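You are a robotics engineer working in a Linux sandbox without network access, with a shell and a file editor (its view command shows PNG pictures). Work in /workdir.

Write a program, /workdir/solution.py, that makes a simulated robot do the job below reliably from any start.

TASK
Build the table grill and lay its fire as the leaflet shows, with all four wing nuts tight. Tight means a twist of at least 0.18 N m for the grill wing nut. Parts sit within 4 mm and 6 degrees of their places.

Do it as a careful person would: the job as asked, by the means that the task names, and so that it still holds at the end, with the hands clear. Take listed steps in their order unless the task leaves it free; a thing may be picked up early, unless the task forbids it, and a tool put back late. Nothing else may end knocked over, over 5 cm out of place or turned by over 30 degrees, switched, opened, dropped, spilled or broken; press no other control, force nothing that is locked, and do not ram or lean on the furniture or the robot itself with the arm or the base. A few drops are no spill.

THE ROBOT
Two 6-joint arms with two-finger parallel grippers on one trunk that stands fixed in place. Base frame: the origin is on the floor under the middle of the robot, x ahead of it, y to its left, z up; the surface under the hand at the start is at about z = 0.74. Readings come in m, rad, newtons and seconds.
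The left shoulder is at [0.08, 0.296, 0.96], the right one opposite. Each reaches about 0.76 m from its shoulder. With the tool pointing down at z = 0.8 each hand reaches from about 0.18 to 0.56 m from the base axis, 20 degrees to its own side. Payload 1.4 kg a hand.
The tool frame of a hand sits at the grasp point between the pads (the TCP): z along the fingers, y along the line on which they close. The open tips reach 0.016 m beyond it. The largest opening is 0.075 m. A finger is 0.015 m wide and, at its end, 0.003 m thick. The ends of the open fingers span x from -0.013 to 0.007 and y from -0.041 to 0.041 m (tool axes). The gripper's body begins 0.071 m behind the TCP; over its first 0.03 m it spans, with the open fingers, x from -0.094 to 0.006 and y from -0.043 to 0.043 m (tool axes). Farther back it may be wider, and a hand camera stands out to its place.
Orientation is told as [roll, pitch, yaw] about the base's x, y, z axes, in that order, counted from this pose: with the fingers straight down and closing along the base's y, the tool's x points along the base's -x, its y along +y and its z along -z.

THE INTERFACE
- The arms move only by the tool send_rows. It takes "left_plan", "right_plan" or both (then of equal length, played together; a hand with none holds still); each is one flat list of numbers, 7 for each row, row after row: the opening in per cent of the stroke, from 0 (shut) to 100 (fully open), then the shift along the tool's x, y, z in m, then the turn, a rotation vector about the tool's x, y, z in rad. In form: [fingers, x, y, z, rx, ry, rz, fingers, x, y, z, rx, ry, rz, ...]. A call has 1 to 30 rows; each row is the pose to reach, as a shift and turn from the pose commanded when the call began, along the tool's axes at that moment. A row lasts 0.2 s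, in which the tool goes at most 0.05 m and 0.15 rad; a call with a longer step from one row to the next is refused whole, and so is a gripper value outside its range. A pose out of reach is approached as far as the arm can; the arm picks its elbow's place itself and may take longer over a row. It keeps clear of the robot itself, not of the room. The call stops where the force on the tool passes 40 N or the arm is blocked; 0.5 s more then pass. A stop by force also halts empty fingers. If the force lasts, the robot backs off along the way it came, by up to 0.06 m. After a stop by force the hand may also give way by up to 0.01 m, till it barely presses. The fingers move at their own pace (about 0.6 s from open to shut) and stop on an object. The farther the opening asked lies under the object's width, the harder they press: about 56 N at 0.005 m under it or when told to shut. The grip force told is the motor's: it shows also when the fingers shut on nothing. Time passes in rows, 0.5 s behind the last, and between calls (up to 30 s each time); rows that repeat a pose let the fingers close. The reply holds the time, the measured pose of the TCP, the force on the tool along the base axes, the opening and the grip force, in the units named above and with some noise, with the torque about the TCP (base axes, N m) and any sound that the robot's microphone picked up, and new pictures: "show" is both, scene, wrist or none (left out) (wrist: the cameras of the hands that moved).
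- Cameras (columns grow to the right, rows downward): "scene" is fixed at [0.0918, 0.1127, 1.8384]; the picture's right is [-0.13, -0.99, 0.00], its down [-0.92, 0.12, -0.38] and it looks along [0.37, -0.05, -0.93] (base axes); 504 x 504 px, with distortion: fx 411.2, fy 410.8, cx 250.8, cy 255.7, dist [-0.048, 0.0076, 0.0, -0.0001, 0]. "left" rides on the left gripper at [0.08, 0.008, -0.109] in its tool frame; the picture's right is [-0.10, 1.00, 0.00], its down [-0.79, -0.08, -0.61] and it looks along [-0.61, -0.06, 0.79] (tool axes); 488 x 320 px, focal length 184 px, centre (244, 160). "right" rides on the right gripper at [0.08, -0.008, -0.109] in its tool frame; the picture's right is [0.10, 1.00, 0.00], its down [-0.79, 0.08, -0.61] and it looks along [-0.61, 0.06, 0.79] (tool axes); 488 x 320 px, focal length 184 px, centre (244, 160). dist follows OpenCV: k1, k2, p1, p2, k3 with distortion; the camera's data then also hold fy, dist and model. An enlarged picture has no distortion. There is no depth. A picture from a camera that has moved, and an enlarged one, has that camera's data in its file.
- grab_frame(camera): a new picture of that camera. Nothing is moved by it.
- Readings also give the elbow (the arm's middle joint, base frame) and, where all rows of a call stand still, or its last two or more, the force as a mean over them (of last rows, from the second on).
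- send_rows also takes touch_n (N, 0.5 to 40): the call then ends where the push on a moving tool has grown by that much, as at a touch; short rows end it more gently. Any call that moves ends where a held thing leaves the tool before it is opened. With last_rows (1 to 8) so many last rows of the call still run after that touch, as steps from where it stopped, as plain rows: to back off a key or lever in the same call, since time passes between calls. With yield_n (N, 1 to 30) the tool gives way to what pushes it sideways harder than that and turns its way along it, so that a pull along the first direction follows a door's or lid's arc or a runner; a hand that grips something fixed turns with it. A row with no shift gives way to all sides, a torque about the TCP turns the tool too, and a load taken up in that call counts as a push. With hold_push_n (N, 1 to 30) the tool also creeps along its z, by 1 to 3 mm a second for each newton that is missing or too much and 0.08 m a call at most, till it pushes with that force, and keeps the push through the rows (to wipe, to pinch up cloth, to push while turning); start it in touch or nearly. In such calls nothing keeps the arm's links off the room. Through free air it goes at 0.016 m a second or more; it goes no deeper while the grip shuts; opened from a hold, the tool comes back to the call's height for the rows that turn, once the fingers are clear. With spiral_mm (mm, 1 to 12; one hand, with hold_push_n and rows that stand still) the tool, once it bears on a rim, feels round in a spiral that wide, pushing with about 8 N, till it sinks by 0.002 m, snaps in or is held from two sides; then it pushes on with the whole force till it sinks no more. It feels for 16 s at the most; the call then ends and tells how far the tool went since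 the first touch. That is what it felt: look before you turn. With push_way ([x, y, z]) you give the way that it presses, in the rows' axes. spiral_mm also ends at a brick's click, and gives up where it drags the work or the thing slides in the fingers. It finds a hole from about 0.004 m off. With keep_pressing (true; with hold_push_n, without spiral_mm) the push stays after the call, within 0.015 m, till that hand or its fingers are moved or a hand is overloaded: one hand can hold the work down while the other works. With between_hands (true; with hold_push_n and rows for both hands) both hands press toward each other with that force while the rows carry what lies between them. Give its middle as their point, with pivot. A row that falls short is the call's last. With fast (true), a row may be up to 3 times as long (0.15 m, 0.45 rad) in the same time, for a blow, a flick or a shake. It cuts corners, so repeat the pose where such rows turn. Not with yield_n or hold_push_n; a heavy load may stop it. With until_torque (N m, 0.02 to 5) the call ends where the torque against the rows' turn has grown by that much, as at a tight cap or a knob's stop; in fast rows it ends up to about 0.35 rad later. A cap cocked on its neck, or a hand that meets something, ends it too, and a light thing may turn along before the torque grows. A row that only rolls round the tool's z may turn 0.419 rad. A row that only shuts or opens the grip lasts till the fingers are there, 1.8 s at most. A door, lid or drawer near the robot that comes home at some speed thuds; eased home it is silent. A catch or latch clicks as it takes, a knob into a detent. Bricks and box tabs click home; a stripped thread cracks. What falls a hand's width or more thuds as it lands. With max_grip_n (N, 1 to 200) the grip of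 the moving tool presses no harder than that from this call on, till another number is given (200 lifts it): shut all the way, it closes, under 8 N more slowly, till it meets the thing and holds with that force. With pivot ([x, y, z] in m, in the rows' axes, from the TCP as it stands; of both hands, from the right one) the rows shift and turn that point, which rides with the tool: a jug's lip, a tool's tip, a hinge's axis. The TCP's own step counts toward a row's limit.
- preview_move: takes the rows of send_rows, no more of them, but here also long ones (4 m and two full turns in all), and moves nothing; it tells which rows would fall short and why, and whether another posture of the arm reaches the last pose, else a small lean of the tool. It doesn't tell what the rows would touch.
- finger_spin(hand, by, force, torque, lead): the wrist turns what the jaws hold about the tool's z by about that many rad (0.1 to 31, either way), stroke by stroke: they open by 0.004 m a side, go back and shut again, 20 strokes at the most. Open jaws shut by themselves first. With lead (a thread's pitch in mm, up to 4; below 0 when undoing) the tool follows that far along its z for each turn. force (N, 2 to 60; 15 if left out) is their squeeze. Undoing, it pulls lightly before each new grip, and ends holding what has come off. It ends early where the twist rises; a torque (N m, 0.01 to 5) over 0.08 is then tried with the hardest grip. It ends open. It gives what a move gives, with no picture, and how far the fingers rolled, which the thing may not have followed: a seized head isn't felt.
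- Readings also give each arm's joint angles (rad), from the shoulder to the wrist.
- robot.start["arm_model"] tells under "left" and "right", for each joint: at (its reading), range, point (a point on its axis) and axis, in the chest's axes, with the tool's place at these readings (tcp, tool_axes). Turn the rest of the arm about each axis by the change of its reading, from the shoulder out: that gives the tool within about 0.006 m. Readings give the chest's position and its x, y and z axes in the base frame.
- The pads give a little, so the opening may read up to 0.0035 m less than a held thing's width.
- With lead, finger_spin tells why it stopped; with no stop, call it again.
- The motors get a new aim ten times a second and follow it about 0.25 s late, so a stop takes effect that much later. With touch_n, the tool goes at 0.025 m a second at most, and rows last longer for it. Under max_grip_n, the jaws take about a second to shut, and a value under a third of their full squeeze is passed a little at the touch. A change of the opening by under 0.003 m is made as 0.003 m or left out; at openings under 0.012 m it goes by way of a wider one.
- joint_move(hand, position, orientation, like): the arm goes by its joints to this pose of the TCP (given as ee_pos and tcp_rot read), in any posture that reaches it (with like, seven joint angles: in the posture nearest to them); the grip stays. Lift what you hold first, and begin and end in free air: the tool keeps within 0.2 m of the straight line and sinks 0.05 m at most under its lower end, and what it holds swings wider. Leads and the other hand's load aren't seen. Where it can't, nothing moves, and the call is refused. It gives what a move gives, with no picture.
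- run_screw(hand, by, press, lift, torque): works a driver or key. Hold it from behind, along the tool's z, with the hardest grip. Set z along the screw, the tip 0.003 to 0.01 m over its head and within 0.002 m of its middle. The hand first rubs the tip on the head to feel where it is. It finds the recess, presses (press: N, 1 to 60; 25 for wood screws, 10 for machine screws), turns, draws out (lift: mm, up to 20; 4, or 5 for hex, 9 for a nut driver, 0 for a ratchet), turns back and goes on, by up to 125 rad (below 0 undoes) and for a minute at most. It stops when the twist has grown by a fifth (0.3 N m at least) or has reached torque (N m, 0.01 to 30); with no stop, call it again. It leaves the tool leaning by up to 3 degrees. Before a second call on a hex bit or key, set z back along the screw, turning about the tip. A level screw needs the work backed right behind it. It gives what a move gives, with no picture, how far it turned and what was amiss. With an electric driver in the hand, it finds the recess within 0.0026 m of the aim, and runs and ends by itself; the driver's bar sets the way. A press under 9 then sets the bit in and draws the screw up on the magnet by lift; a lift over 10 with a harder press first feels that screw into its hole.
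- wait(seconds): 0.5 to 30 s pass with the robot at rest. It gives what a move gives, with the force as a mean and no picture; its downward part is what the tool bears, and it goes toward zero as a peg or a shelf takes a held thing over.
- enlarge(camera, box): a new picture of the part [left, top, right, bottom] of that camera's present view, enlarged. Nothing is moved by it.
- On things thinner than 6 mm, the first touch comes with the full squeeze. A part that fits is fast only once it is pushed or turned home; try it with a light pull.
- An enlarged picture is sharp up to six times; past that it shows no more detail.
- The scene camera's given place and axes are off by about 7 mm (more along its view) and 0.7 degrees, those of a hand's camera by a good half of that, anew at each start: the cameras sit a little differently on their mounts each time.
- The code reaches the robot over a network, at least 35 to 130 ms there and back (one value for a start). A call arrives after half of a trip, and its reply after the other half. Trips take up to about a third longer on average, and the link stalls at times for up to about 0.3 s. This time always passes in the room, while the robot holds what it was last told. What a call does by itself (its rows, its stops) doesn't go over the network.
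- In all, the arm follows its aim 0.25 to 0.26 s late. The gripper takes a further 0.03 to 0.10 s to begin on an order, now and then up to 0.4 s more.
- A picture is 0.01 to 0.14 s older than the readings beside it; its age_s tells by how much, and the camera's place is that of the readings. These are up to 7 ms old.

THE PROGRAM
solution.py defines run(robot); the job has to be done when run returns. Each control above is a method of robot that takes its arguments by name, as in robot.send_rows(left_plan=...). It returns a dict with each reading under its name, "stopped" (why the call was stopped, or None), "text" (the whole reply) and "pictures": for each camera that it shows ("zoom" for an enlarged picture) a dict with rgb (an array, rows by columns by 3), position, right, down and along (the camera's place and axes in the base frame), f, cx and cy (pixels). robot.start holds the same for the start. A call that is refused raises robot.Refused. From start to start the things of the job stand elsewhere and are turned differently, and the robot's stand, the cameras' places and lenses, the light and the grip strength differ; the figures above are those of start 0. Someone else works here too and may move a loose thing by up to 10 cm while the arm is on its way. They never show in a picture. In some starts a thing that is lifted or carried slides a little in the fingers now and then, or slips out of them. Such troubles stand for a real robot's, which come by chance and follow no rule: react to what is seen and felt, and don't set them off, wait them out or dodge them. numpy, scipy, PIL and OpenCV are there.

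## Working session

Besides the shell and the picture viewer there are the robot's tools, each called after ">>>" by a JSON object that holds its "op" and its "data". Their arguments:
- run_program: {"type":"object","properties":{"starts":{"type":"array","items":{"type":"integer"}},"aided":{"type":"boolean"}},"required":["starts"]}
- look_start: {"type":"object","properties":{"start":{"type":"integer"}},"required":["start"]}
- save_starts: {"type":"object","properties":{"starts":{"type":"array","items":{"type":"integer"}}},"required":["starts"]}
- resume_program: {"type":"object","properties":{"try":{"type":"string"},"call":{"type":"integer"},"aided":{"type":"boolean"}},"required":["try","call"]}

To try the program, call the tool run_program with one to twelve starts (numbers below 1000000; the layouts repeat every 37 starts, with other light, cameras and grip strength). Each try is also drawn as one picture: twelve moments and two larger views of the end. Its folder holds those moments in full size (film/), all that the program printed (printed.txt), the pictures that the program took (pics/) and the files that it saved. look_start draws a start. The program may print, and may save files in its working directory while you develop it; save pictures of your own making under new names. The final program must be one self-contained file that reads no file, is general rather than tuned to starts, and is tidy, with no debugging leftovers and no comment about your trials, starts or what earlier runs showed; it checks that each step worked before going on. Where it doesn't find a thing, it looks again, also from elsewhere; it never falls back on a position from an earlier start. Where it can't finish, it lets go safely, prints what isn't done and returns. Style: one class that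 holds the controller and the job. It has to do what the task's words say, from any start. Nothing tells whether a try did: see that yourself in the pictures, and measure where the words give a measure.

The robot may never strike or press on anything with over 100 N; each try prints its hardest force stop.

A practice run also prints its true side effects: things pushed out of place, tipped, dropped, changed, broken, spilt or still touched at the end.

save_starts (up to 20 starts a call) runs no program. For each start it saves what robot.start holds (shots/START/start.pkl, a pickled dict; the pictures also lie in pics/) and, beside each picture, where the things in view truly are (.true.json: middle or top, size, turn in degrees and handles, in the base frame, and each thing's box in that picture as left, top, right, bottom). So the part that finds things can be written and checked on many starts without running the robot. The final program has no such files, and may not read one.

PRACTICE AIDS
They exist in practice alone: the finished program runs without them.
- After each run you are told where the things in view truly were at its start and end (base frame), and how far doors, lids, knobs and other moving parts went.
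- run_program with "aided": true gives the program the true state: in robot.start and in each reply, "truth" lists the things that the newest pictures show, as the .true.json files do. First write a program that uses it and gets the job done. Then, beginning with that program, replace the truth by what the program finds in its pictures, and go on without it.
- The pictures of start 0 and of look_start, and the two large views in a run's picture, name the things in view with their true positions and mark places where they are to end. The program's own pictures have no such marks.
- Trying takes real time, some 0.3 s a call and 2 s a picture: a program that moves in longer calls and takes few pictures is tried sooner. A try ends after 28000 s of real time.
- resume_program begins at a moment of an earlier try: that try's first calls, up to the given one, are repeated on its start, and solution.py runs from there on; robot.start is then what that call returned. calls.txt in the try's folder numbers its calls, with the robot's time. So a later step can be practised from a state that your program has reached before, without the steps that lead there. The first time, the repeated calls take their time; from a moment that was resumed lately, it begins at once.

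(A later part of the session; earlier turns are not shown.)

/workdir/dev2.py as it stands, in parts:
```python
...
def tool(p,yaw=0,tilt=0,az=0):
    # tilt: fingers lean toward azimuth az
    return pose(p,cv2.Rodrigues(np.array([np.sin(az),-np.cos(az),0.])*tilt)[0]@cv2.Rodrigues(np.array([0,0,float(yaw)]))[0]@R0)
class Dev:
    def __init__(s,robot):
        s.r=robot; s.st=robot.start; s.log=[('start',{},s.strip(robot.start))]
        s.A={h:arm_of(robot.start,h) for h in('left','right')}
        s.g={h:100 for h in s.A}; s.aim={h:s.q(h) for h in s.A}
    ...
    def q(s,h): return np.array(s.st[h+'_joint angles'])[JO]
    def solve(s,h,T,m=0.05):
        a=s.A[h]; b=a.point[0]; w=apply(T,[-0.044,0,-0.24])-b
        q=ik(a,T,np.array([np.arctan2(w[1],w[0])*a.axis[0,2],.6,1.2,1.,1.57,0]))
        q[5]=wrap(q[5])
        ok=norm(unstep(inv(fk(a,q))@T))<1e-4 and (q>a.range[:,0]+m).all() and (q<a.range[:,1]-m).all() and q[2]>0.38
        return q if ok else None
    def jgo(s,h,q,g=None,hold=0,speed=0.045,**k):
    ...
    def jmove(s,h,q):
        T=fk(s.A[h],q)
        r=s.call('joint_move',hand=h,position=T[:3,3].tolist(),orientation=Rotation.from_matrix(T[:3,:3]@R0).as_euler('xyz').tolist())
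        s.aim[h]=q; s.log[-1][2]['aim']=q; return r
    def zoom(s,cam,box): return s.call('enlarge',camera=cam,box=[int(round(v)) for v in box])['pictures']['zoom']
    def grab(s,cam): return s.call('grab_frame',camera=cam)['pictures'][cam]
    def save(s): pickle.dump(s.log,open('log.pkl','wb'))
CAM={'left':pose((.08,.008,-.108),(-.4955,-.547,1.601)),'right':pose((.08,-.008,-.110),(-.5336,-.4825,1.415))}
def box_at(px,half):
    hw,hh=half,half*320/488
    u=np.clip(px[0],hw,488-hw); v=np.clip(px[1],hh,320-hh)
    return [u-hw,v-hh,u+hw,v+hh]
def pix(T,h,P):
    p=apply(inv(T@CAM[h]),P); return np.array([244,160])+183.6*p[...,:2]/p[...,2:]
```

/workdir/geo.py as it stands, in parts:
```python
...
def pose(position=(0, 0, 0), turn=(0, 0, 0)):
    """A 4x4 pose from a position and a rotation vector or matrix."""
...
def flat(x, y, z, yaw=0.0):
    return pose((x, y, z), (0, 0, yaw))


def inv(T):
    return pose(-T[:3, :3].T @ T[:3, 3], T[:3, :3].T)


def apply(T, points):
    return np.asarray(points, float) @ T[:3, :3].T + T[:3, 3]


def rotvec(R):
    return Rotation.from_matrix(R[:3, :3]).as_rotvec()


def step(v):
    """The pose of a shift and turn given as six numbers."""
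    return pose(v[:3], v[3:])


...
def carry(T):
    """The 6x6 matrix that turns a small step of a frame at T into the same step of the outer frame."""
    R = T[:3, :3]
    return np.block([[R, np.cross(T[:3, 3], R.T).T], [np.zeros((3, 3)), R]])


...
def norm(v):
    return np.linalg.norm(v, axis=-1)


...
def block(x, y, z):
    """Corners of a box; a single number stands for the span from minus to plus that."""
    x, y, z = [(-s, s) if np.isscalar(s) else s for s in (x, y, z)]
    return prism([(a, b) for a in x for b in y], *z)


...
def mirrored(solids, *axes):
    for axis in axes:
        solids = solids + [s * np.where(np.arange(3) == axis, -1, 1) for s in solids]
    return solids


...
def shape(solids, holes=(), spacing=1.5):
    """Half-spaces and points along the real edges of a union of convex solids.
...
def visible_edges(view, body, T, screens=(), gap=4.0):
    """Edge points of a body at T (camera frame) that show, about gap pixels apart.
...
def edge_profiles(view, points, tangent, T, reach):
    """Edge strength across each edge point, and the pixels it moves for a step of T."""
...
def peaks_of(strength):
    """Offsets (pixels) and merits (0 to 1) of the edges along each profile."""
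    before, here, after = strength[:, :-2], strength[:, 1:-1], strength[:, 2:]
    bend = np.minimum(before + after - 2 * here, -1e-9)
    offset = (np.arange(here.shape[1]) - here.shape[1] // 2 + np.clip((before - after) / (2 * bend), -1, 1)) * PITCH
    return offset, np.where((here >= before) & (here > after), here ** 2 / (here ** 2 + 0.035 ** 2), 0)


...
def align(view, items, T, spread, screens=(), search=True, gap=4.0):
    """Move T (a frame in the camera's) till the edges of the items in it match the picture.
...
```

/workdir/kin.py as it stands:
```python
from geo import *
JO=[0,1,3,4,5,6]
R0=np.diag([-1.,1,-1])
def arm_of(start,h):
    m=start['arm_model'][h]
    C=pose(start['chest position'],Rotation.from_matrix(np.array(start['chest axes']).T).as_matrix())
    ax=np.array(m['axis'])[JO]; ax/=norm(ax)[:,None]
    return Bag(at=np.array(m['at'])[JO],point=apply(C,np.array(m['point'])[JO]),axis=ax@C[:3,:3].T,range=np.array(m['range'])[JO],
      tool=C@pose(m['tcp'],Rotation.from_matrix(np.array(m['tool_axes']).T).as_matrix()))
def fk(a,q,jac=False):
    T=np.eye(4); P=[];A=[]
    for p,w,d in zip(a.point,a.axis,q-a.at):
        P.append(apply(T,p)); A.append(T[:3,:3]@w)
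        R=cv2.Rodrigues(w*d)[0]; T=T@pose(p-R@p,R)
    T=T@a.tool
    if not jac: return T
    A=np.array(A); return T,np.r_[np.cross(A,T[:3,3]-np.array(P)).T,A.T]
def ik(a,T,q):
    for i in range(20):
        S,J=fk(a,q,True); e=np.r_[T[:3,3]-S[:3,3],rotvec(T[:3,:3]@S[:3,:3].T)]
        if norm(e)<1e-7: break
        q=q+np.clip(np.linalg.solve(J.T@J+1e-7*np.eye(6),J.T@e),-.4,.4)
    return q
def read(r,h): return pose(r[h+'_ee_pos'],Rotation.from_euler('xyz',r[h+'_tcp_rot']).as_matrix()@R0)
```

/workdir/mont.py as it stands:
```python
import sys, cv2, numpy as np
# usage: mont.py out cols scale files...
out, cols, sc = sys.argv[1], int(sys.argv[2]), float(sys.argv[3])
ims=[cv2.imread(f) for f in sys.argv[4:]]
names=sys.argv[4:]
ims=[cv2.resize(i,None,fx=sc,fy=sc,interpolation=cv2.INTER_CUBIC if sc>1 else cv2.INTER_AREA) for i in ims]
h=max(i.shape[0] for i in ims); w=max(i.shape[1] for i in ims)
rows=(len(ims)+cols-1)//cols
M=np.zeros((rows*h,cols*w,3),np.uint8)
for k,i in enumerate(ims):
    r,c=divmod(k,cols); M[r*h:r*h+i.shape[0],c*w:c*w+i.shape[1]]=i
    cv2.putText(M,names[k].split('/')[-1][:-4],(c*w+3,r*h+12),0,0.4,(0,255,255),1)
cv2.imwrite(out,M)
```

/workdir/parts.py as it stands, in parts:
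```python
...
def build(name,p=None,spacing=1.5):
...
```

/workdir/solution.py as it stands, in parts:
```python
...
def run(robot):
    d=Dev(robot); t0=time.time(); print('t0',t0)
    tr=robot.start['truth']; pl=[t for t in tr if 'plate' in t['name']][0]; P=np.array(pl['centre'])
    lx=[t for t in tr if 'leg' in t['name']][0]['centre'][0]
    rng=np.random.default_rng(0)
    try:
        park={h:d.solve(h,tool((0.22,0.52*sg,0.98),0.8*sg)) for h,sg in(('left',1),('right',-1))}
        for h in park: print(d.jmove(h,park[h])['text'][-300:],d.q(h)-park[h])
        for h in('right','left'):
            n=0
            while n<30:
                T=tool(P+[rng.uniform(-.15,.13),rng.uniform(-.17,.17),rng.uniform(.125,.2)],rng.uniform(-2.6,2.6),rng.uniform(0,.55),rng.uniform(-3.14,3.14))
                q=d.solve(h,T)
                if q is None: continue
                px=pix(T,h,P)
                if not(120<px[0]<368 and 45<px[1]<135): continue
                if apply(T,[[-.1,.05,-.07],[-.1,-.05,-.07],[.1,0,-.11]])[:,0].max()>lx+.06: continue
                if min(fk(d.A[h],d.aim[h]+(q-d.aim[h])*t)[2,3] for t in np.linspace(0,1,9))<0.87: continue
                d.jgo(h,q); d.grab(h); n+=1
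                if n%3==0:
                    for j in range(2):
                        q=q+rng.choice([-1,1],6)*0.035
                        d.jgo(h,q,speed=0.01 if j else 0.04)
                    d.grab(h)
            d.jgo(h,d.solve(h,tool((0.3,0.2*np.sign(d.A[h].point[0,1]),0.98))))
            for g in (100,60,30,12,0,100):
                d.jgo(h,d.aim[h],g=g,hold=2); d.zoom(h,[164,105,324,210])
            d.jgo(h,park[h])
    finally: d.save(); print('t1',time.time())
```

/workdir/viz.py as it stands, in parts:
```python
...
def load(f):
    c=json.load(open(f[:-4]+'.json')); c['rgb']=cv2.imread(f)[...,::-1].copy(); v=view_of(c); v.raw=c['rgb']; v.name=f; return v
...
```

```bash
cd /workdir; rm -rf runs/005*
python3 - <<'E'
s=open('dev2.py').read()
s=s.replace("    def __init__(s,robot):\n","    def __init__(s,robot,limit=900):\n        import signal\n        def boom(*a): raise TimeoutError('watchdog')\n        signal.signal(signal.SIGALRM,boom); signal.alarm(limit)\n")
open('dev2.py','w').write(s)
s=open('solution.py').read()
s=s.replace("            while n<30:\n","            for attempt in range(3000):\n                if n>=30: break\n").replace("np.linspace(0,1,9))<0.87","np.linspace(0.2,1,9))<0.865")
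s=s.replace("print(d.jmove(h,park[h])['text'][-300:],d.q(h)-park[h])","d.jmove(h,park[h])").replace("q=q+rng.choice([-1,1],6)*0.035","q=q+rng.choice([-1,1],6)*0.035*(1,.7,1,1,1,1)")
open('solution.py','w').write(s)
E
```

```text
(no output)
```

>>> {"op": "run_program", "data": {"starts": [0,2,4,5], "aided": true}}

```text
start 0: the program ran to its end; ended at 277 s after 226 calls; force stops 0; side effects: none; picture: runs/006_start0/film.png
truly, at the start (base frame, m): grill foot plate middle [0.464, 0.054, 0.752], turned 90.0 degrees; ash pan middle [0.373, 0.306, 0.748], turned -151.0 degrees; grill leg middle [0.585, 0.231, 0.789], turned -90.0 degrees; grill leg middle [0.585, 0.187, 0.789], turned -90.0 degrees; grill leg middle [0.585, 0.143, 0.789], turned -90.0 degrees; grill leg middle [0.585, 0.099, 0.789], turned -90.0 degrees; fire bowl middle [0.59, 0.388, 0.762], turned 98.0 degrees; grill handle middle [0.304, -0.079, 0.747], turned 16.0 degrees; grill handle middle [0.262, 0.161, 0.747], turned 0.0 degrees; charcoal grate middle [0.587, -0.216, 0.747], turned -79.0 degrees; charcoal log middle [0.278, -0.306, 0.754], turned -96.0 degrees; charcoal log middle [0.357, -0.362, 0.754], turned 96.0 degrees; charcoal log middle [0.436, -0.35, 0.754], turned 157.0 degrees; wood-wool firelighter middle [0.292, -0.183, 0.755], turned 140.0 degrees; wood-wool firelighter middle [0.3, -0.243, 0.755], turned -170.0 degrees; cooking rack middle [0.423, -0.176, 0.759], turned -103.0 degrees
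truly, at the end (base frame, m): grill foot plate middle [0.464, 0.054, 0.752], turned 90.0 degrees; ash pan middle [0.373, 0.306, 0.748], turned -151.0 degrees; grill leg middle [0.585, 0.231, 0.789], turned -90.0 degrees; grill leg middle [0.585, 0.187, 0.789], turned -90.0 degrees; grill leg middle [0.585, 0.143, 0.789], turned -90.0 degrees; grill leg middle [0.585, 0.099, 0.789], turned -90.0 degrees; fire bowl middle [0.59, 0.388, 0.762], turned 98.0 degrees; grill handle middle [0.304, -0.079, 0.747], turned 16.0 degrees; grill handle middle [0.262, 0.161, 0.747], turned 0.0 degrees; charcoal grate middle [0.587, -0.216, 0.747], turned -79.0 degrees; charcoal log middle [0.278, -0.306, 0.754], turned -96.0 degrees; charcoal log middle [0.357, -0.362, 0.754], turned 96.0 degrees; charcoal log middle [0.436, -0.35, 0.754], turned 157.0 degrees; wood-wool firelighter middle [0.292, -0.183, 0.755], turned 140.0 degrees; wood-wool firelighter middle [0.3, -0.243, 0.755], turned -170.0 degrees; cooking rack middle [0.423, -0.176, 0.759], turned -103.0 degrees
t0 1798964561.5453272
t1 1798964875.0507221

start 2: the program ran to its end; ended at 275 s after 226 calls; force stops 0; side effects: none; picture: runs/006_start2/film.png
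truly, at the start (base frame, m): grill foot plate middle [0.476, 0.143, 0.752], turned -89.0 degrees; ash pan middle [0.392, 0.428, 0.748], turned 93.0 degrees; grill leg middle [0.585, 0.281, 0.789], turned -90.0 degrees; grill leg middle [0.585, 0.237, 0.789], turned -90.0 degrees; grill leg middle [0.585, 0.193, 0.789], turned -90.0 degrees; grill leg middle [0.585, 0.149, 0.789], turned -90.0 degrees; fire bowl middle [0.587, 0.44, 0.762], turned 9.0 degrees; grill handle middle [0.326, 0.22, 0.747], turned 2.0 degrees; grill handle middle [0.303, -0.04, 0.747], turned -1.0 degrees; charcoal grate middle [0.618, -0.157, 0.747], turned 180.0 degrees; charcoal log middle [0.34, -0.338, 0.754], turned -3.0 degrees; charcoal log middle [0.533, -0.373, 0.754], turned 56.0 degrees; charcoal log middle [0.542, -0.066, 0.754], turned 4.0 degrees; wood-wool firelighter middle [0.263, -0.113, 0.755], turned -107.0 degrees; wood-wool firelighter middle [0.429, -0.296, 0.755], turned -71.0 degrees; cooking rack middle [0.415, -0.163, 0.759], turned 119.0 degrees
truly, at the end (base frame, m): grill foot plate middle [0.476, 0.143, 0.752], turned -89.0 degrees; ash pan middle [0.392, 0.428, 0.748], turned 93.0 degrees; grill leg middle [0.585, 0.281, 0.789], turned -90.0 degrees; grill leg middle [0.585, 0.237, 0.789], turned -90.0 degrees; grill leg middle [0.585, 0.193, 0.789], turned -90.0 degrees; grill leg middle [0.585, 0.149, 0.789], turned -90.0 degrees; fire bowl middle [0.587, 0.44, 0.762], turned 9.0 degrees; grill handle middle [0.326, 0.22, 0.747], turned 2.0 degrees; grill handle middle [0.303, -0.04, 0.747], turned -1.0 degrees; charcoal grate middle [0.618, -0.157, 0.747], turned 180.0 degrees; charcoal log middle [0.34, -0.338, 0.754], turned -3.0 degrees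; charcoal log middle [0.533, -0.373, 0.754], turned 56.0 degrees; charcoal log middle [0.542, -0.066, 0.754], turned 4.0 degrees; wood-wool firelighter middle [0.263, -0.113, 0.755], turned -107.0 degrees; wood-wool firelighter middle [0.429, -0.296, 0.755], turned -71.0 degrees; cooking rack middle [0.415, -0.163, 0.759], turned 119.0 degrees
t0 1798964561.5478928
t1 1798964875.143789

start 4: the program ran to its end; ended at 273 s after 221 calls; force stops 0; side effects: none; picture: runs/006_start4/film.png
truly, at the start (base frame, m): grill foot plate middle [0.411, 0.11, 0.752], turned -90.0 degrees; ash pan middle [0.364, 0.473, 0.748], turned -92.0 degrees; grill leg middle [0.535, 0.281, 0.789], turned -90.0 degrees; grill leg middle [0.535, 0.237, 0.789], turned -90.0 degrees; grill leg middle [0.535, 0.193, 0.789], turned -90.0 degrees; grill leg middle [0.535, 0.149, 0.789], turned -90.0 degrees; fire bowl middle [0.557, 0.487, 0.762], turned -156.0 degrees; grill handle middle [0.266, 0.238, 0.747], turned -178.0 degrees; grill handle middle [0.215, 0.004, 0.747], turned -4.0 degrees; charcoal grate middle [0.511, -0.129, 0.747], turned 81.0 degrees; charcoal log middle [0.235, -0.247, 0.754], turned 25.0 degrees; charcoal log middle [0.576, -0.29, 0.754], turned 58.0 degrees; charcoal log middle [0.392, -0.257, 0.754], turned 30.0 degrees; wood-wool firelighter middle [0.264, -0.054, 0.755], turned 154.0 degrees; wood-wool firelighter middle [0.285, -0.326, 0.755], turned 31.0 degrees; cooking rack middle [0.367, -0.111, 0.759], turned -92.0 degrees
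truly, at the end (base frame, m): grill foot plate middle [0.411, 0.11, 0.752], turned -90.0 degrees; ash pan middle [0.364, 0.473, 0.748], turned -92.0 degrees; grill leg middle [0.535, 0.281, 0.789], turned -90.0 degrees; grill leg middle [0.535, 0.237, 0.789], turned -90.0 degrees; grill leg middle [0.535, 0.193, 0.789], turned -90.0 degrees; grill leg middle [0.535, 0.149, 0.789], turned -90.0 degrees; fire bowl middle [0.557, 0.487, 0.762], turned -156.0 degrees; grill handle middle [0.266, 0.238, 0.747], turned -178.0 degrees; grill handle middle [0.215, 0.004, 0.747], turned -4.0 degrees; charcoal grate middle [0.511, -0.129, 0.747], turned 81.0 degrees; charcoal log middle [0.235, -0.247, 0.754], turned 25.0 degrees; charcoal log middle [0.576, -0.29, 0.754], turned 58.0 degrees; charcoal log middle [0.392, -0.257, 0.754], turned 30.0 degrees; wood-wool firelighter middle [0.264, -0.054, 0.755], turned 154.0 degrees; wood-wool firelighter middle [0.285, -0.326, 0.755], turned 31.0 degrees; cooking rack middle [0.367, -0.111, 0.759], turned -92.0 degrees
t0 1798964562.6248484
t1 1798964879.0463426

start 5: the program ran to its end; ended at 264 s after 221 calls; force stops 0; side effects: none; picture: runs/006_start5/film.png
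truly, at the start (base frame, m): grill foot plate middle [0.331, 0.032, 0.752], turned 91.0 degrees; ash pan middle [0.26, 0.323, 0.748], turned -91.0 degrees; grill leg middle [0.485, 0.181, 0.789], turned -90.0 degrees; grill leg middle [0.485, 0.137, 0.789], turned -90.0 degrees; grill leg middle [0.485, 0.093, 0.789], turned -90.0 degrees; grill leg middle [0.485, 0.049, 0.789], turned -90.0 degrees; fire bowl middle [0.491, 0.354, 0.762], turned 107.0 degrees; grill handle middle [0.184, 0.093, 0.747], turned 9.0 degrees; grill handle middle [0.194, -0.103, 0.747], turned -18.0 degrees; charcoal grate middle [0.604, -0.309, 0.747], turned -162.0 degrees; charcoal log middle [0.228, -0.289, 0.754], turned -149.0 degrees; charcoal log middle [0.514, -0.181, 0.754], turned -23.0 degrees; charcoal log middle [0.277, -0.427, 0.754], turned -144.0 degrees; wood-wool firelighter middle [0.342, -0.458, 0.755], turned -150.0 degrees; wood-wool firelighter middle [0.448, -0.152, 0.755], turned 179.0 degrees; cooking rack middle [0.363, -0.248, 0.759], turned -82.0 degrees
truly, at the end (base frame, m): grill foot plate middle [0.331, 0.032, 0.752], turned 91.0 degrees; ash pan middle [0.26, 0.323, 0.748], turned -91.0 degrees; grill leg middle [0.485, 0.181, 0.789], turned -90.0 degrees; grill leg middle [0.485, 0.137, 0.789], turned -90.0 degrees; grill leg middle [0.485, 0.093, 0.789], turned -90.0 degrees; fire bowl middle [0.491, 0.354, 0.762], turned 107.0 degrees; grill handle middle [0.184, 0.093, 0.747], turned 9.0 degrees; grill handle middle [0.194, -0.103, 0.747], turned -18.0 degrees; charcoal grate middle [0.604, -0.309, 0.747], turned -162.0 degrees; charcoal log middle [0.228, -0.289, 0.754], turned -149.0 degrees; charcoal log middle [0.514, -0.181, 0.754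], turned -23.0 degrees; charcoal log middle [0.277, -0.427, 0.754], turned -144.0 degrees; wood-wool firelighter middle [0.342, -0.458, 0.755], turned -150.0 degrees; wood-wool firelighter middle [0.448, -0.152, 0.755], turned 179.0 degrees; cooking rack middle [0.363, -0.248, 0.759], turned -82.0 degrees; wind shield middle [0.484, -0.055, 0.783], turned -90.0 degrees
t0 1798964562.6395824
t1 1798964865.4254682
```

```bash
cd /workdir; ls runs; for r in $(ls runs | tail -4); do grep -E "^t[01]|STOP" runs/$r/printed.txt; tail -1 runs/$r/calls.txt; done
```

```text
001_start0
003_start0
004_start0
006_start0
006_start2
006_start4
006_start5
t0 1798964561.5453272
t1 1798964875.0507221
226 276.5 s send_rows
t0 1798964561.5478928
t1 1798964875.143789
226 274.9 s send_rows
t0 1798964562.6248484
t1 1798964879.0463426
221 272.7 s send_rows
t0 1798964562.6395824
t1 1798964865.4254682
221 264.5 s send_rows
```

```bash
cd /workdir; cat > t4.py <<'E'
from viz import *; from parts import *; from kin import *
import sys
for s in (0,2,4,5):
  D=f'runs/006_start{s}/'
  L=pickle.load(open(D+'log.pkl','rb')); st=L[0][2]
  for h in('right','left'):
    A=arm_of(st,h); prev=None; O=[]
    for n,a,r in L[1:]:
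        if 'aim' in r and (h+'_plan' in a or a.get('hand')==h):
            q=np.array(r[h+'_joint angles'])[JO]
            if prev is not None and n=='send_rows':
                dq=r['aim']-prev
                if abs(dq).max()>0: O.append((dq,r['aim']-q,q))
            prev=r['aim']
    dq,o,q=np.array(O).transpose(1,0,2)
    out=''
    for j in range(6):
        big=abs(dq).max(1)>0.04
        f=lambda m:f'{o[m,j].mean()*1e3:5.1f}~{o[m,j].std()*1e3:3.1f}'
        out+=f"|{f(big&(dq[:,j]>.04))} {f(big&(dq[:,j]<-.04))}"
    print(s,h[0],'big  ',out); out=''
    for j in range(6):
        f=lambda m:f'{o[m,j].mean()*1e3:5.1f}~{o[m,j].std()*1e3:3.1f}'
        out+=f"|{f(~big&(dq[:,j]>0))} {f(~big&(dq[:,j]<0))}"
    print(s,h[0],'small',out)
E
python3 t4.py
cat > t2.py <<'E'
from viz import *; from parts import *; from kin import *
b=build('plate')
body=shape([block((-94,6),43,(-110,-71))]+mirrored([np.array([[-13,37.5,16],[-5,37.5,16],[-9,41,16],[-40,37.5,-71],[6,37.5,-71],[-40,60,-71],[6,60,-71]],float)],1))
for s in (0,2,4,5):
  D=f'runs/006_start{s}/'
  L=pickle.load(open(D+'log.pkl','rb')); st=L[0][2]
  pl=st['truth'][0]; W=flat(*pl['centre'][:2],.74,np.radians(pl['yaw']))
  fs=sorted(f for f in glob.glob(D+'pics/*.png') if '/000' not in f and 'zoom' not in f)
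  k=0; out=[]; prev=None
  for i,(n,a,r) in enumerate(L):
    if n!='grab_frame': continue
    h=a['camera']; v=load(fs[k]); k+=1; rd=L[i-1][2]; tool=read(rd,h)
    T=inv(v.told)@W
    sp=carry(inv(W)@tool)@np.diag([.006,.006,.006,.04,.04,.04])
    scr=[(body,inv(v.told)@tool,0.006)]
    f=align(v,[(b,np.eye(4))],T,sp,scr)
    f=align(v,[(b,np.eye(4))],f.T,sp*.3,scr)
    f=align(v,[(b,np.eye(4))],f.T,sp*.3,scr,gap=2,search=False)
    C=W@inv(f.T)
    qs=[np.array(x[2][h+'_joint angles'])[JO] for x in L[:i] if h+'_joint angles' in x[2]]
    out.append(Bag(h=h,q=qs[-1],dq=qs[-1]-qs[-2],tool=tool,told=v.told,C=C,score=f.score,count=f.count,file=v.name,W=W))
  print(s,np.round([o.score for o in out],2))
  pickle.dump((st,out),open(f'cal{s}.pkl','wb'))
E
time python3 t2.py
```

```text
0 r big   |  4.4~1.3  -2.9~3.0| 14.1~5.5 -19.0~4.8| 11.4~5.5  -9.5~10.3|  6.1~6.2  -9.4~5.1|  7.5~2.5  -7.3~2.3|  8.5~2.2  -8.0~2.2
0 r small |  3.9~2.1  -4.2~2.0| 10.3~5.0 -14.7~6.2|  6.4~6.6  -4.9~5.5|  2.3~2.6  -7.4~4.5|  7.7~1.6  -9.4~2.4|  5.7~2.0  -7.4~2.9
0 l big   |  3.1~1.7  -3.2~2.1| 12.1~5.0 -16.9~3.4|  9.4~4.5  -6.9~7.5|  9.1~5.3 -11.1~6.0| 11.1~2.0 -11.4~2.1|  8.0~2.7  -6.1~2.1
0 l small |  3.6~1.8  -3.6~2.0|  7.3~4.1 -14.2~3.8|  8.9~6.2  -8.4~3.9|  8.4~4.7 -12.3~4.6| 10.5~1.9  -9.1~3.9|  8.8~2.4  -6.2~1.9
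2 r big   |  3.8~3.0  -2.1~2.7| 19.1~8.8 -16.9~3.2|  5.1~7.0 -20.7~16.9| 16.0~7.4 -10.3~3.0|  8.7~2.5  -8.5~1.5|  7.1~2.2  -6.9~3.5
2 r small |  4.5~2.2  -3.5~1.2| 13.3~6.0 -10.3~9.8|  0.2~11.1 -15.7~10.6| 21.0~19.8  -7.7~5.5|  7.5~2.4  -9.6~2.7|  6.3~2.3  -6.2~2.3
2 l big   |  3.9~2.1  -3.5~2.6| 12.8~5.0 -15.2~3.6|  9.2~5.6  -5.9~9.5|  8.8~8.7 -11.9~5.5| 11.1~2.3 -11.0~2.0|  7.2~3.3  -7.6~3.5
2 l small |  5.0~1.4  -4.2~2.4| 10.3~3.8 -12.4~4.9|  8.4~4.5  -7.0~5.3|  7.6~4.6 -10.9~2.7| 10.1~2.2 -10.6~1.3|  5.8~2.9  -5.6~2.5
4 r big   |  3.1~1.8  -3.4~2.6| 15.0~4.8 -14.7~4.8|  7.2~5.8 -15.9~10.0| 11.0~6.0  -6.1~6.4| 10.5~2.1  -9.5~2.9|  7.4~2.1  -9.2~2.4
4 r small |  3.2~2.4  -3.4~2.3| 12.1~4.4 -12.9~7.3|  6.5~8.1  -9.2~11.6|  9.9~6.9  -9.8~3.6|  9.2~3.1 -11.7~2.2|  6.8~2.7  -7.0~2.4
4 l big   |  3.4~2.2  -3.7~2.3| 12.3~4.4 -12.3~4.1|  6.2~4.9  -9.7~7.2| 12.1~4.4  -8.9~5.0|  7.5~1.7  -7.0~2.2|  7.6~2.6  -9.5~2.4
4 l small |  2.9~1.9  -4.8~2.8|  8.8~3.6 -15.4~3.5|  5.5~3.3  -8.3~3.6|  9.4~3.3 -11.1~4.4|  7.4~2.2  -6.3~2.6|  7.2~2.0  -9.1~3.7
5 r big   |  4.7~1.9  -4.3~2.5| 13.7~4.7 -15.0~5.0|  6.9~3.4 -10.4~9.8| 10.4~3.5 -10.6~4.7|  9.4~2.2 -10.6~2.0|  7.2~2.2  -7.6~3.5
5 r small |  3.9~1.6  -4.3~1.2| 11.9~4.5 -15.1~5.0|  5.3~5.4 -10.4~7.9|  7.9~5.1  -9.4~4.5|  9.8~2.0 -10.4~1.8|  7.1~2.2  -8.0~2.4
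5 l big   |  3.8~3.0  -3.0~2.8| 13.0~4.9 -12.7~3.7| 10.2~3.3 -11.7~7.1|  8.9~4.4 -11.8~4.0|  9.2~3.0  -7.8~2.0|  9.0~4.9  -7.8~2.5
5 l small |  4.7~2.6  -3.9~2.1| 11.6~4.9 -11.4~4.8|  4.7~6.9  -8.5~5.6|  8.0~5.0  -9.0~4.4| 10.4~1.1  -9.6~2.4|  9.1~4.0  -3.2~2.0
0 [0.78 0.77 0.76 0.77 0.77 0.7  0.74 0.75 0.76 0.75 0.8  0.75 0.79 0.71 0.78 0.77 0.71 0.77 0.76 0.74 0.66 0.72 0.73 0.72 0.7  0.76 0.71 0.7  0.73 0.79 0.75 0.72 0.74
 0.78 0.74 0.74 0.77 0.75 0.8  0.79 0.78 0.8  0.79 0.8  0.78 0.8  0.73 0.76 0.79 0.8  0.74 0.73 0.76 0.8  0.69 0.68 0.76 0.69 0.76 0.76 0.79 0.77 0.76 0.78 0.77 0.78
 0.73 0.73 0.79 0.79 0.76 0.82 0.7  0.75 0.81 0.84 0.77 0.78 0.78 0.78]
2 [0.67 0.71 0.75 0.75 0.71 0.74 0.76 0.74 0.67 0.71 0.74 0.75 0.67 0.77 0.74 0.7  0.76 0.76 0.76 0.77 0.73 0.72 0.74 0.78 0.75 0.77 0.72 0.68 0.65 0.73 0.69 0.7  0.76
 0.73 0.76 0.76 0.78 0.76 0.7  0.71 0.77 0.78 0.74 0.74 0.78 0.76 0.71 0.74 0.73 0.74 0.76 0.77 0.73 0.74 0.77 0.76 0.76 0.79 0.8  0.82 0.72 0.77 0.7  0.75 0.72 0.76
 0.78 0.75 0.77 0.66 0.8  0.76 0.79 0.74 0.83 0.83 0.82 0.76 0.78 0.8 ]
4 [0.71 0.68 0.76 0.75 0.72 0.65 0.72 0.7  0.72 0.71 0.79 0.76 0.68 0.73 0.68 0.67 0.69 0.74 0.63 0.63 0.68 0.72 0.74 0.78 0.67 0.68 0.66 0.65 0.75 0.72 0.72 0.72 0.73
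 0.73 0.7  0.69 0.65 0.65 0.71 0.7  0.79 0.8  0.74 0.77 0.74 0.76 0.72 0.71 0.73 0.74 0.77 0.75 0.69 0.74 0.65 0.65 0.73 0.73 0.77 0.71 0.7  0.75 0.74 0.76 0.76 0.75
 0.76 0.76 0.69 0.77 0.77 0.74 0.7  0.73 0.71 0.7  0.74 0.79 0.67 0.67]
5 [0.78 0.76 0.76 0.77 0.8  0.75 0.77 0.76 0.75 0.73 0.76 0.8  0.78 0.7  0.71 0.7  0.76 0.76 0.64 0.69 0.69 0.75 0.71 0.71 0.75 0.78 0.76 0.74 0.76 0.68 0.75 0.74 0.7
 0.77 0.7  0.73 0.72 0.75 0.72 0.76 0.78 0.79 0.77 0.76 0.75 0.79 0.81 0.78 0.78 0.82 0.82 0.81 0.78 0.7  0.75 0.77 0.79 0.76 0.76 0.74 0.7  0.72 0.83 0.81 0.78 0.81
 0.76 0.76 0.78 0.7  0.81 0.81 0.79 0.76 0.79 0.73 0.75 0.78 0.75 0.68]
real	0m23.471s
user	0m23.141s
sys	0m0.224s
```

```bash
cd /workdir; cat > parfit.py <<'E'
from viz import *; from parts import *
from scipy.spatial import cKDTree
GRIP=shape([block((-94,6),43,(-110,-71))]+mirrored([np.array([[-13,37.5,16],[-5,37.5,16],[-9,41,16],[-40,37.5,-71],[6,37.5,-71],[-40,60,-71],[6,60,-71]],float)],1))
def parfit(name,obs,free,p=None,iters=6,sig=1.5,widths=(2.5,2,1.5,1.2,1,1),builder=None,pix=False):
    """obs: Bag(v,T,spread,screens). Refines params and poses."""
    p=dict(p or P0[name]); B=builder or build
    for it in range(iters):
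        w=widths[min(it,len(widths)-1)]
        b=B(name,p); D=[]
        for k in free:
            c=B(name,{**p,k:p[k]+0.01})
            j=cKDTree(np.c_[c.points,abs(c.tangent)*.001]).query(np.c_[b.points,abs(b.tangent)*.001])[1]
            d=(c.points[j]-b.points)/0.01; d[norm(d)>0.02]=0; D.append(d)
        D=np.array(D); n=len(free)+2; H=np.eye(n)/sig**2; g=np.zeros(n); keep=[]; sc=[]
        if not pix: H[-1,-1]=H[-2,-2]=1e12
        for o in obs:
            i=visible_edges(o.v,b,o.T,o.screens,2.5)
            if len(i)<10: keep.append(None); continue
            st,J=edge_profiles(o.v,b.points[i],b.tangent[i],o.T,7)
            off,mer=peaks_of(st); fit=mer*np.exp(-.5*(off/w)**2); k=fit.argmax(1); r=np.arange(len(i)); W=fit[r,k]*.15; e=off[r,k]; sc.append(fit[r,k].mean()); o.score=sc[-1]; o.fit=fit[r,k]; o.pts=b.points[i]
            seen=apply(o.T,b.points[i]); ac=(J[:,:3]@o.T[:3,:3].T)[:,:2]*seen[:,2:]/o.v.f
            Jp=np.c_[(D[:,i]*J[None,:,:3]).sum(2).T,ac]; Jx=J@o.spread
            A=Jx.T@(Jx*W[:,None])+np.eye(Jx.shape[1]); Bm=Jx.T@(Jp*W[:,None]); a=Jx.T@(W*e)
            H+=Jp.T@(Jp*W[:,None])-Bm.T@np.linalg.solve(A,Bm); g+=Jp.T@(W*e)-Bm.T@np.linalg.solve(A,a); keep.append((A,Bm,a))
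        x=np.linalg.solve(H,g)
        for k,d in zip(free,x): p[k]=round(float(p[k]+d),3)
        for o,kp in zip(obs,keep):
            if kp is not None: o.T=o.T@step(o.spread@np.linalg.solve(kp[0],kp[2]-kp[1]@x))
            o.v.centre=o.v.centre+x[-2:]
    print(name,round(np.mean(sc),3),' '.join(f'{k}={p[k]:.2f}' for k in free),x[-2:] if pix else '')
    return p
E
cat > t5.py <<'E'
from parfit import *
obs=[]
for s in (0,2,4,5):
    st,out=pickle.load(open(f'cal{s}.pkl','rb'))
    for o in out[::3]:
        v=load(o.file); obs.append(Bag(v=v,T=inv(o.C)@o.W,spread=np.diag([.01]*3+[.05]*3),screens=[(GRIP,inv(v.told)@o.tool,.006)]))
c0=obs[0].v.centre
p=parfit('plate',obs,list(P0['plate']),iters=8,widths=(1.5,1.2,1,.8),pix=True); print(obs[0].v.centre-c0)
obs=[]
b=build('plate')
for f in('005','020','036'):
    v=load(f'runs/003_start0/pics/{f}_zoom.png'); W=flat(.464,.054,.74,np.pi/2); T=inv(v.told)@W
    sp=np.diag([.008,.008,.008,.03,.03,.03]) 
    for k in(1,.3): T=align(v,[(b,np.eye(4))],T,sp*k).T
    obs.append(Bag(v=v,T=T,spread=sp,screens=[]))
p=parfit('plate',obs,list(P0['plate']),iters=8,widths=(2,1.5,1.2,1,.8))
E
time python3 t5.py
```

```text
plate 0.81 t=0.18 sx=100.03 sy=55.10 si=8.14 sw=3.12 sh=18.09 rx=76.24 ry=41.44 rw=2.80 rh=0.70 [-0.0409 -0.1051]
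[-0.1622  0.0088]
plate 0.827 t=0.06 sx=100.22 sy=55.25 si=8.44 sw=2.77 sh=18.16 rx=77.12 ry=41.08 rw=2.42 rh=1.85 
real	0m16.168s
user	0m25.745s
sys	0m0.402s
```

```bash
cd /workdir; cat > t6.py <<'E'
from viz import *; from kin import *
def frames(a,q):
    T=np.eye(4); F=[T]
    for p,w,d in zip(a.point,a.axis,q-a.at):
        R=cv2.Rodrigues(w*d)[0]; T=T@pose(p-R@p,R); F.append(T)
    return F
def feats(a,o,kinds):
    T,J=fk(a,o.q,True); X=[];S=[];N=[]
    F=frames(a,o.q)
    def rigid(R,p): # step in axes R about point p -> twist at tcp
        return carry(pose(p-T[:3,3],R))
    if 'off' in kinds: X.append(J); S+=[.03]*6
    if 'mount' in kinds: X.append(rigid(T[:3,:3],T[:3,3])); S+=[.005]*3+[.04]*3
    if 'base' in kinds: X.append(rigid(np.eye(3),a.point[0])); S+=[.003]*3+[.01]*3
    if 'grav' in kinds:
        P=[apply(F[j],a.point[j]) for j in range(6)]
        ms=[(1.2,(P[1]+P[2])/2,1),(1.0,(P[2]+P[3])/2,2),(.4,P[4],3),(.35,P[5],4),(.7,apply(T,[-.03,0,-.09]),5)]
        tau=np.array([sum(m*9.8*np.cross(c-P[j],[0,0,-1])@J[3:,j] for m,c,k in ms if k>=j) for j in range(6)])
        o.tau=tau
        X.append(J*tau); S+=[.005,.005,.005,.02,.02,.02]
    if 'sgn' in kinds: X.append(J*np.tanh(o.tau/.05)); S+=[.005]*6
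    if 'lin' in kinds: X.append(J*(o.q-[.5,.7,1,1.1,1.57,0])); S+=[.01]*6
    if 'harm' in kinds: X.append(J*np.sin(o.q)); X.append(J*np.cos(o.q)); S+=[.02]*12
    if 'harm2' in kinds: X.append(J*np.sin(2*o.q)); X.append(J*np.cos(2*o.q)); S+=[.01]*12
    if 'dir' in kinds: X.append(J*np.tanh(o.dq/.005)); S+=[.005]*6
    if 'links' in kinds:
        for j in range(1,6): X.append(rigid(F[j][:3,:3],apply(F[j],a.point[j]))); S+=[.002]*3+[.01]*3
    return np.hstack(X)*S,np.array(S)
sig=np.array([.0005]*3+[.002]*3)
for kinds in ['off mount base','off mount base grav','off mount base dir','off mount base grav dir','off mount base grav sgn dir','off mount base grav dir lin','off mount base grav dir harm','off mount base grav dir harm harm2','off mount base grav dir links']:
  res=[]
  for s in (0,2,4,5):
    st,out=pickle.load(open(f'cal{s}.pkl','rb'))
    for h in('right','left'):
        a=arm_of(st,h); O=[o for o in out if o.h==h]
        X=np.array([feats(a,o,kinds.split())[0] for o in O])/sig[:,None]; S=feats(a,O[0],kinds.split())[1]
        Y=[]
        for o in O:
            E=o.C@inv(o.told)@o.tool; Y.append(np.r_[E[:3,3]-o.tool[:3,3],rotvec(E@inv(o.tool))])
        Y=np.array(Y)/sig; r=[]
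        for i in range(len(O)+1):
            m=np.arange(len(O))!=i; x=X[m].reshape(-1,X.shape[2]); w=np.linalg.solve(x.T@x+np.eye(x.shape[1]),x.T@Y[m].ravel())
            if i<len(O): r.append((Y[i]-X[i]@w)*sig*1000)
        res.append(np.sqrt(np.mean(np.square(r),0)))
        if kinds=='off mount base grav dir': print(s,h[0],res[-1].round(1),(w*S*1000).round(0).astype(int).tolist())
  print(kinds,np.mean(res,0).round(2))
E
python3 t6.py
```

```text
off mount base [ 1.98  1.94  2.36  8.64 11.34  5.11]
off mount base grav [ 1.94  1.97  2.27  8.09 10.64  5.1 ]
off mount base dir [ 1.97  1.81  2.39  8.25 11.11  4.61]
0 r [ 2.6  1.7  2.4  8.2 11.7  5.2] [3, -47, -27, 5, 14, 13, -2, 1, -2, -3, -4, 19, 4, 2, -2, -27, 18, 0, 0, 1, 7, -10, -11, -28, -3, -1, 0, -1, -1, 0]
0 l [ 2.   1.9  2.3  6.8 10.4  5.5] [-14, 40, 90, 43, -48, 11, 2, 1, 2, 2, 11, -23, 10, 3, 2, 2, -42, 2, 0, 0, -19, 37, 33, -81, -1, -1, -1, -2, -1, 0]
2 r [ 2.   1.4  2.6  7.1 10.9  4.9] [-6, -6, 46, 42, -6, -17, -1, 2, 0, 3, 0, -36, 8, 3, 3, -25, 1, -1, 0, 1, -12, 24, 10, -90, -3, 0, 0, -1, -1, 0]
2 l [ 1.7  3.1  2.6  8.1 11.7  5. ] [10, 51, -30, 43, 28, -27, -3, -2, 13, -6, 2, 53, 3, 1, 12, 1, 9, -1, 0, -2, 0, 13, 0, -44, -4, -1, 0, -3, -3, -1]
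4 r [ 2.1  2.   2.8  9.1 12.8  4.5] [9, -45, -13, -4, 29, -1, -1, 3, 0, -5, 2, -9, -1, 3, 0, -31, 26, 1, 0, 2, 1, -5, -19, -26, -2, -1, 0, 0, -1, 1]
4 l [1.8 1.3 2.1 6.2 8.1 4.9] [-8, 8, -12, -50, -43, -4, 2, 0, -3, -8, 17, 6, -3, 3, 9, -6, -24, 1, 0, 1, 8, 3, 41, -37, -2, -1, 1, -1, -1, -1]
5 r [ 1.6  1.5  1.7  8.7 10.2  3.1] [-3, 16, 13, 0, -16, -5, -4, 0, 6, -6, -5, -9, 1, -3, 6, -9, -4, 0, 0, 0, -4, 22, 20, 3, -2, -2, -1, -2, -2, -2]
5 l [1.4 1.9 2.  8.5 9.1 3.5] [-7, -8, 12, 11, -8, 4, -2, -3, 8, 8, 3, 0, -1, 0, 3, 19, 6, 1, 0, 0, -4, 20, 8, -22, -2, 0, 0, -1, -1, -1]
off mount base grav dir [ 1.91  1.84  2.31  7.83 10.6   4.56]
off mount base grav sgn dir [ 1.93  1.88  2.3   7.8  10.49  4.56]
off mount base grav dir lin [ 1.87  1.75  2.27  7.63 10.49  5.04]
off mount base grav dir harm [ 1.89  1.76  2.28  7.58 10.36  5.07]
off mount base grav dir harm harm2 [ 1.92  1.77  2.28  7.65 10.18  5.28]
off mount base grav dir links [ 1.86  1.69  2.27  7.61 10.22  4.29]
```

```bash
cd /workdir; cat > closeups.py <<'E'
from dev2 import *
def plan(d):
    rng=np.random.default_rng(1)
    # name, hand, point, half size, min tcp z, camera distance
    POI=[('socket','left',(.409,.154,.755),.035,.795,.17),('pan','left',(.33,.26,.748),.05,.79,.17),('nut','left',(.397,.415,.749),.028,.785,.15),
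     ('slot','left',(.545,.337,.775),.04,.815,.17),('bowl','left',(.59,.388,.76),.11,.83,.24),('leg','left',(.585,.209,.795),.07,.865,.21),('stud','left',(.585,.231,.825),.025,.865,.15),
     ('shield','right',(.584,-.005,.78),.09,.85,.25),('grate','right',(.587,-.216,.75),.09,.785,.19),('grate2','right',(.58,-.24,.75),.04,.785,.17),('rack','right',(.423,-.176,.755),.10,.81,.21),('rack2','right',(.41,-.24,.76),.045,.81,.18),
     ('log','right',(.436,-.35,.754),.04,.80,.17),('lighter','right',(.292,-.183,.755),.028,.80,.16),('handle','right',(.319,-.132,.75),.03,.80,.16)]
    out=[]
    for name,h,P,half,zmin,dist in POI:
        P=np.array(P); C=[]
        for i in range(700):
            T=tool((0,0,0),rng.uniform(-2.6,2.6),rng.uniform(0,.75),rng.uniform(-3.14,3.14))
            ray=(T@CAM[h])[:3,:3]@np.array([rng.uniform(-.1,.1),-.12-half/dist*.7,1]); ray/=norm(ray)
            T[:3,3]=P-ray*dist*rng.uniform(1,1.25)-(T@CAM[h])[:3,3]
            G=apply(T,[[-.1,.08,-.07],[-.1,-.08,-.07],[.1,0,-.11],[0,.04,.016],[0,-.04,.016]])
            if G[:,2].min()<zmin-.012 or G[:,0].max()>.66: continue
            if ((G[:,0]>.53)&(G[:,1]>-.12)&(G[:,1]<.28)&(G[:,2]<.85)).any(): continue
            q=d.solve(h,T)
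            if q is not None: C.append((ray,T,q))
            if len(C)>25: break
        if not C: print('none',name); continue
        ch=[max(C,key=lambda c:c[0][2])]
        for k in range(2): ch.append(max(C,key=lambda c:min(norm(c[0]-x[0]) for x in ch)))
        for ray,T,q in ch:
            dd=norm(P-(T@CAM[h])[:3,3]); out.append((name,h,T,q,box_at(pix(T,h,P),max(41,183.6*half/dd*1.35+8))))
    return out
if __name__=='__main__':
    class R: start=pickle.load(open('shots/0/start.pkl','rb'))
    o=plan(Dev(R)); pickle.dump(o,open('plan.pkl','wb')); print([x[0] for x in o])
E
timeout 300 python3 closeups.py; cat > solution.py <<'E'
import sys; sys.path.insert(0,'/workdir')
from dev2 import *
def run(robot):
    d=Dev(robot)
    try:
        park={h:d.solve(h,tool((0.22,0.52*sg,0.98),0.8*sg)) for h,sg in(('left',1),('right',-1))}
        for h in park: d.jmove(h,park[h])
        def lift(h,q):
            T=fk(d.A[h],q); 
            for dz in(.09,.06,.03,0):
                x=d.solve(h,pose((0,0,dz))@T,0.02)
                if x is not None: return x
            return q
        last='left'
        for name,h,T,q,box in pickle.load(open('/workdir/plan.pkl','rb')):
            if h!=last: d.jgo(last,park[last]); last=h
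            up=lift(h,q); d.jgo(h,up); d.jgo(h,q); d.grab(h); d.zoom(h,box); d.log[-1][2]['poi']=name; d.jgo(h,up)
    finally: d.save()
E
```

```text
['socket', 'socket', 'socket', 'pan', 'pan', 'pan', 'nut', 'nut', 'nut', 'slot', 'slot', 'slot', 'bowl', 'bowl', 'bowl', 'leg', 'leg', 'leg', 'stud', 'stud', 'stud', 'shield', 'shield', 'shield', 'grate', 'grate', 'grate', 'grate2', 'grate2', 'grate2', 'rack', 'rack', 'rack', 'rack2', 'rack2', 'rack2', 'log', 'log', 'log', 'lighter', 'lighter', 'lighter', 'handle', 'handle', 'handle']
```

>>> {"op": "run_program", "data": {"starts": [0]}}

```text
start 0: the program ran to its end; ended at 307 s after 251 calls; force stops 0; side effects: none; picture: runs/007_start0/film.png
truly, at the start (base frame, m): grill foot plate middle [0.464, 0.054, 0.752], turned 90.0 degrees; ash pan middle [0.373, 0.306, 0.748], turned -151.0 degrees; grill leg middle [0.585, 0.231, 0.789], turned -90.0 degrees; grill leg middle [0.585, 0.187, 0.789], turned -90.0 degrees; grill leg middle [0.585, 0.143, 0.789], turned -90.0 degrees; grill leg middle [0.585, 0.099, 0.789], turned -90.0 degrees; fire bowl middle [0.59, 0.388, 0.762], turned 98.0 degrees; grill handle middle [0.304, -0.079, 0.747], turned 16.0 degrees; grill handle middle [0.262, 0.161, 0.747], turned 0.0 degrees; charcoal grate middle [0.587, -0.216, 0.747], turned -79.0 degrees; charcoal log middle [0.278, -0.306, 0.754], turned -96.0 degrees; charcoal log middle [0.357, -0.362, 0.754], turned 96.0 degrees; charcoal log middle [0.436, -0.35, 0.754], turned 157.0 degrees; wood-wool firelighter middle [0.292, -0.183, 0.755], turned 140.0 degrees; wood-wool firelighter middle [0.3, -0.243, 0.755], turned -170.0 degrees; cooking rack middle [0.423, -0.176, 0.759],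 turned -103.0 degrees
truly, at the end (base frame, m): grill foot plate middle [0.464, 0.054, 0.752], turned 90.0 degrees; ash pan middle [0.373, 0.306, 0.748], turned -151.0 degrees; grill leg middle [0.585, 0.231, 0.789], turned -90.0 degrees; grill leg middle [0.585, 0.187, 0.789], turned -90.0 degrees; grill leg middle [0.585, 0.143, 0.789], turned -90.0 degrees; grill leg middle [0.585, 0.099, 0.789], turned -90.0 degrees; fire bowl middle [0.59, 0.388, 0.762], turned 98.0 degrees; grill handle middle [0.304, -0.079, 0.747], turned 16.0 degrees; grill handle middle [0.262, 0.161, 0.747], turned 0.0 degrees; charcoal grate middle [0.587, -0.216, 0.747], turned -79.0 degrees; charcoal log middle [0.278, -0.306, 0.754], turned -96.0 degrees; charcoal log middle [0.357, -0.362, 0.754], turned 96.0 degrees; charcoal log middle [0.436, -0.35, 0.754], turned 157.0 degrees; wood-wool firelighter middle [0.292, -0.183, 0.755], turned 140.0 degrees; wood-wool firelighter middle [0.3, -0.243, 0.755], turned -170.0 degrees; cooking rack middle [0.423, -0.176, 0.759], turned -103.0 degrees
STOP None ["right hand out of reach, approached as far as the arm can: row 3 (row 3: the arm would meet the robot's body; short by 0.021 m and 0.0 rad)"]
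```

```bash
cd /workdir; R=runs/$(ls runs | tail -1); cat $R/printed.txt; F=($(ls $R/pics/*zoom.png)); echo ${#F[@]}; python3 mont.py v/a.png 3 1.25 ${F[@]:0:15};  python3 mont.py v/b.png 3 1.25 ${F[@]:15:15}; python3 mont.py v/c.png 3 1.25 ${F[@]:30:15}
```

```text
STOP None ["right hand out of reach, approached as far as the arm can: row 3 (row 3: the arm would meet the robot's body; short by 0.021 m and 0.0 rad)"]
45
```

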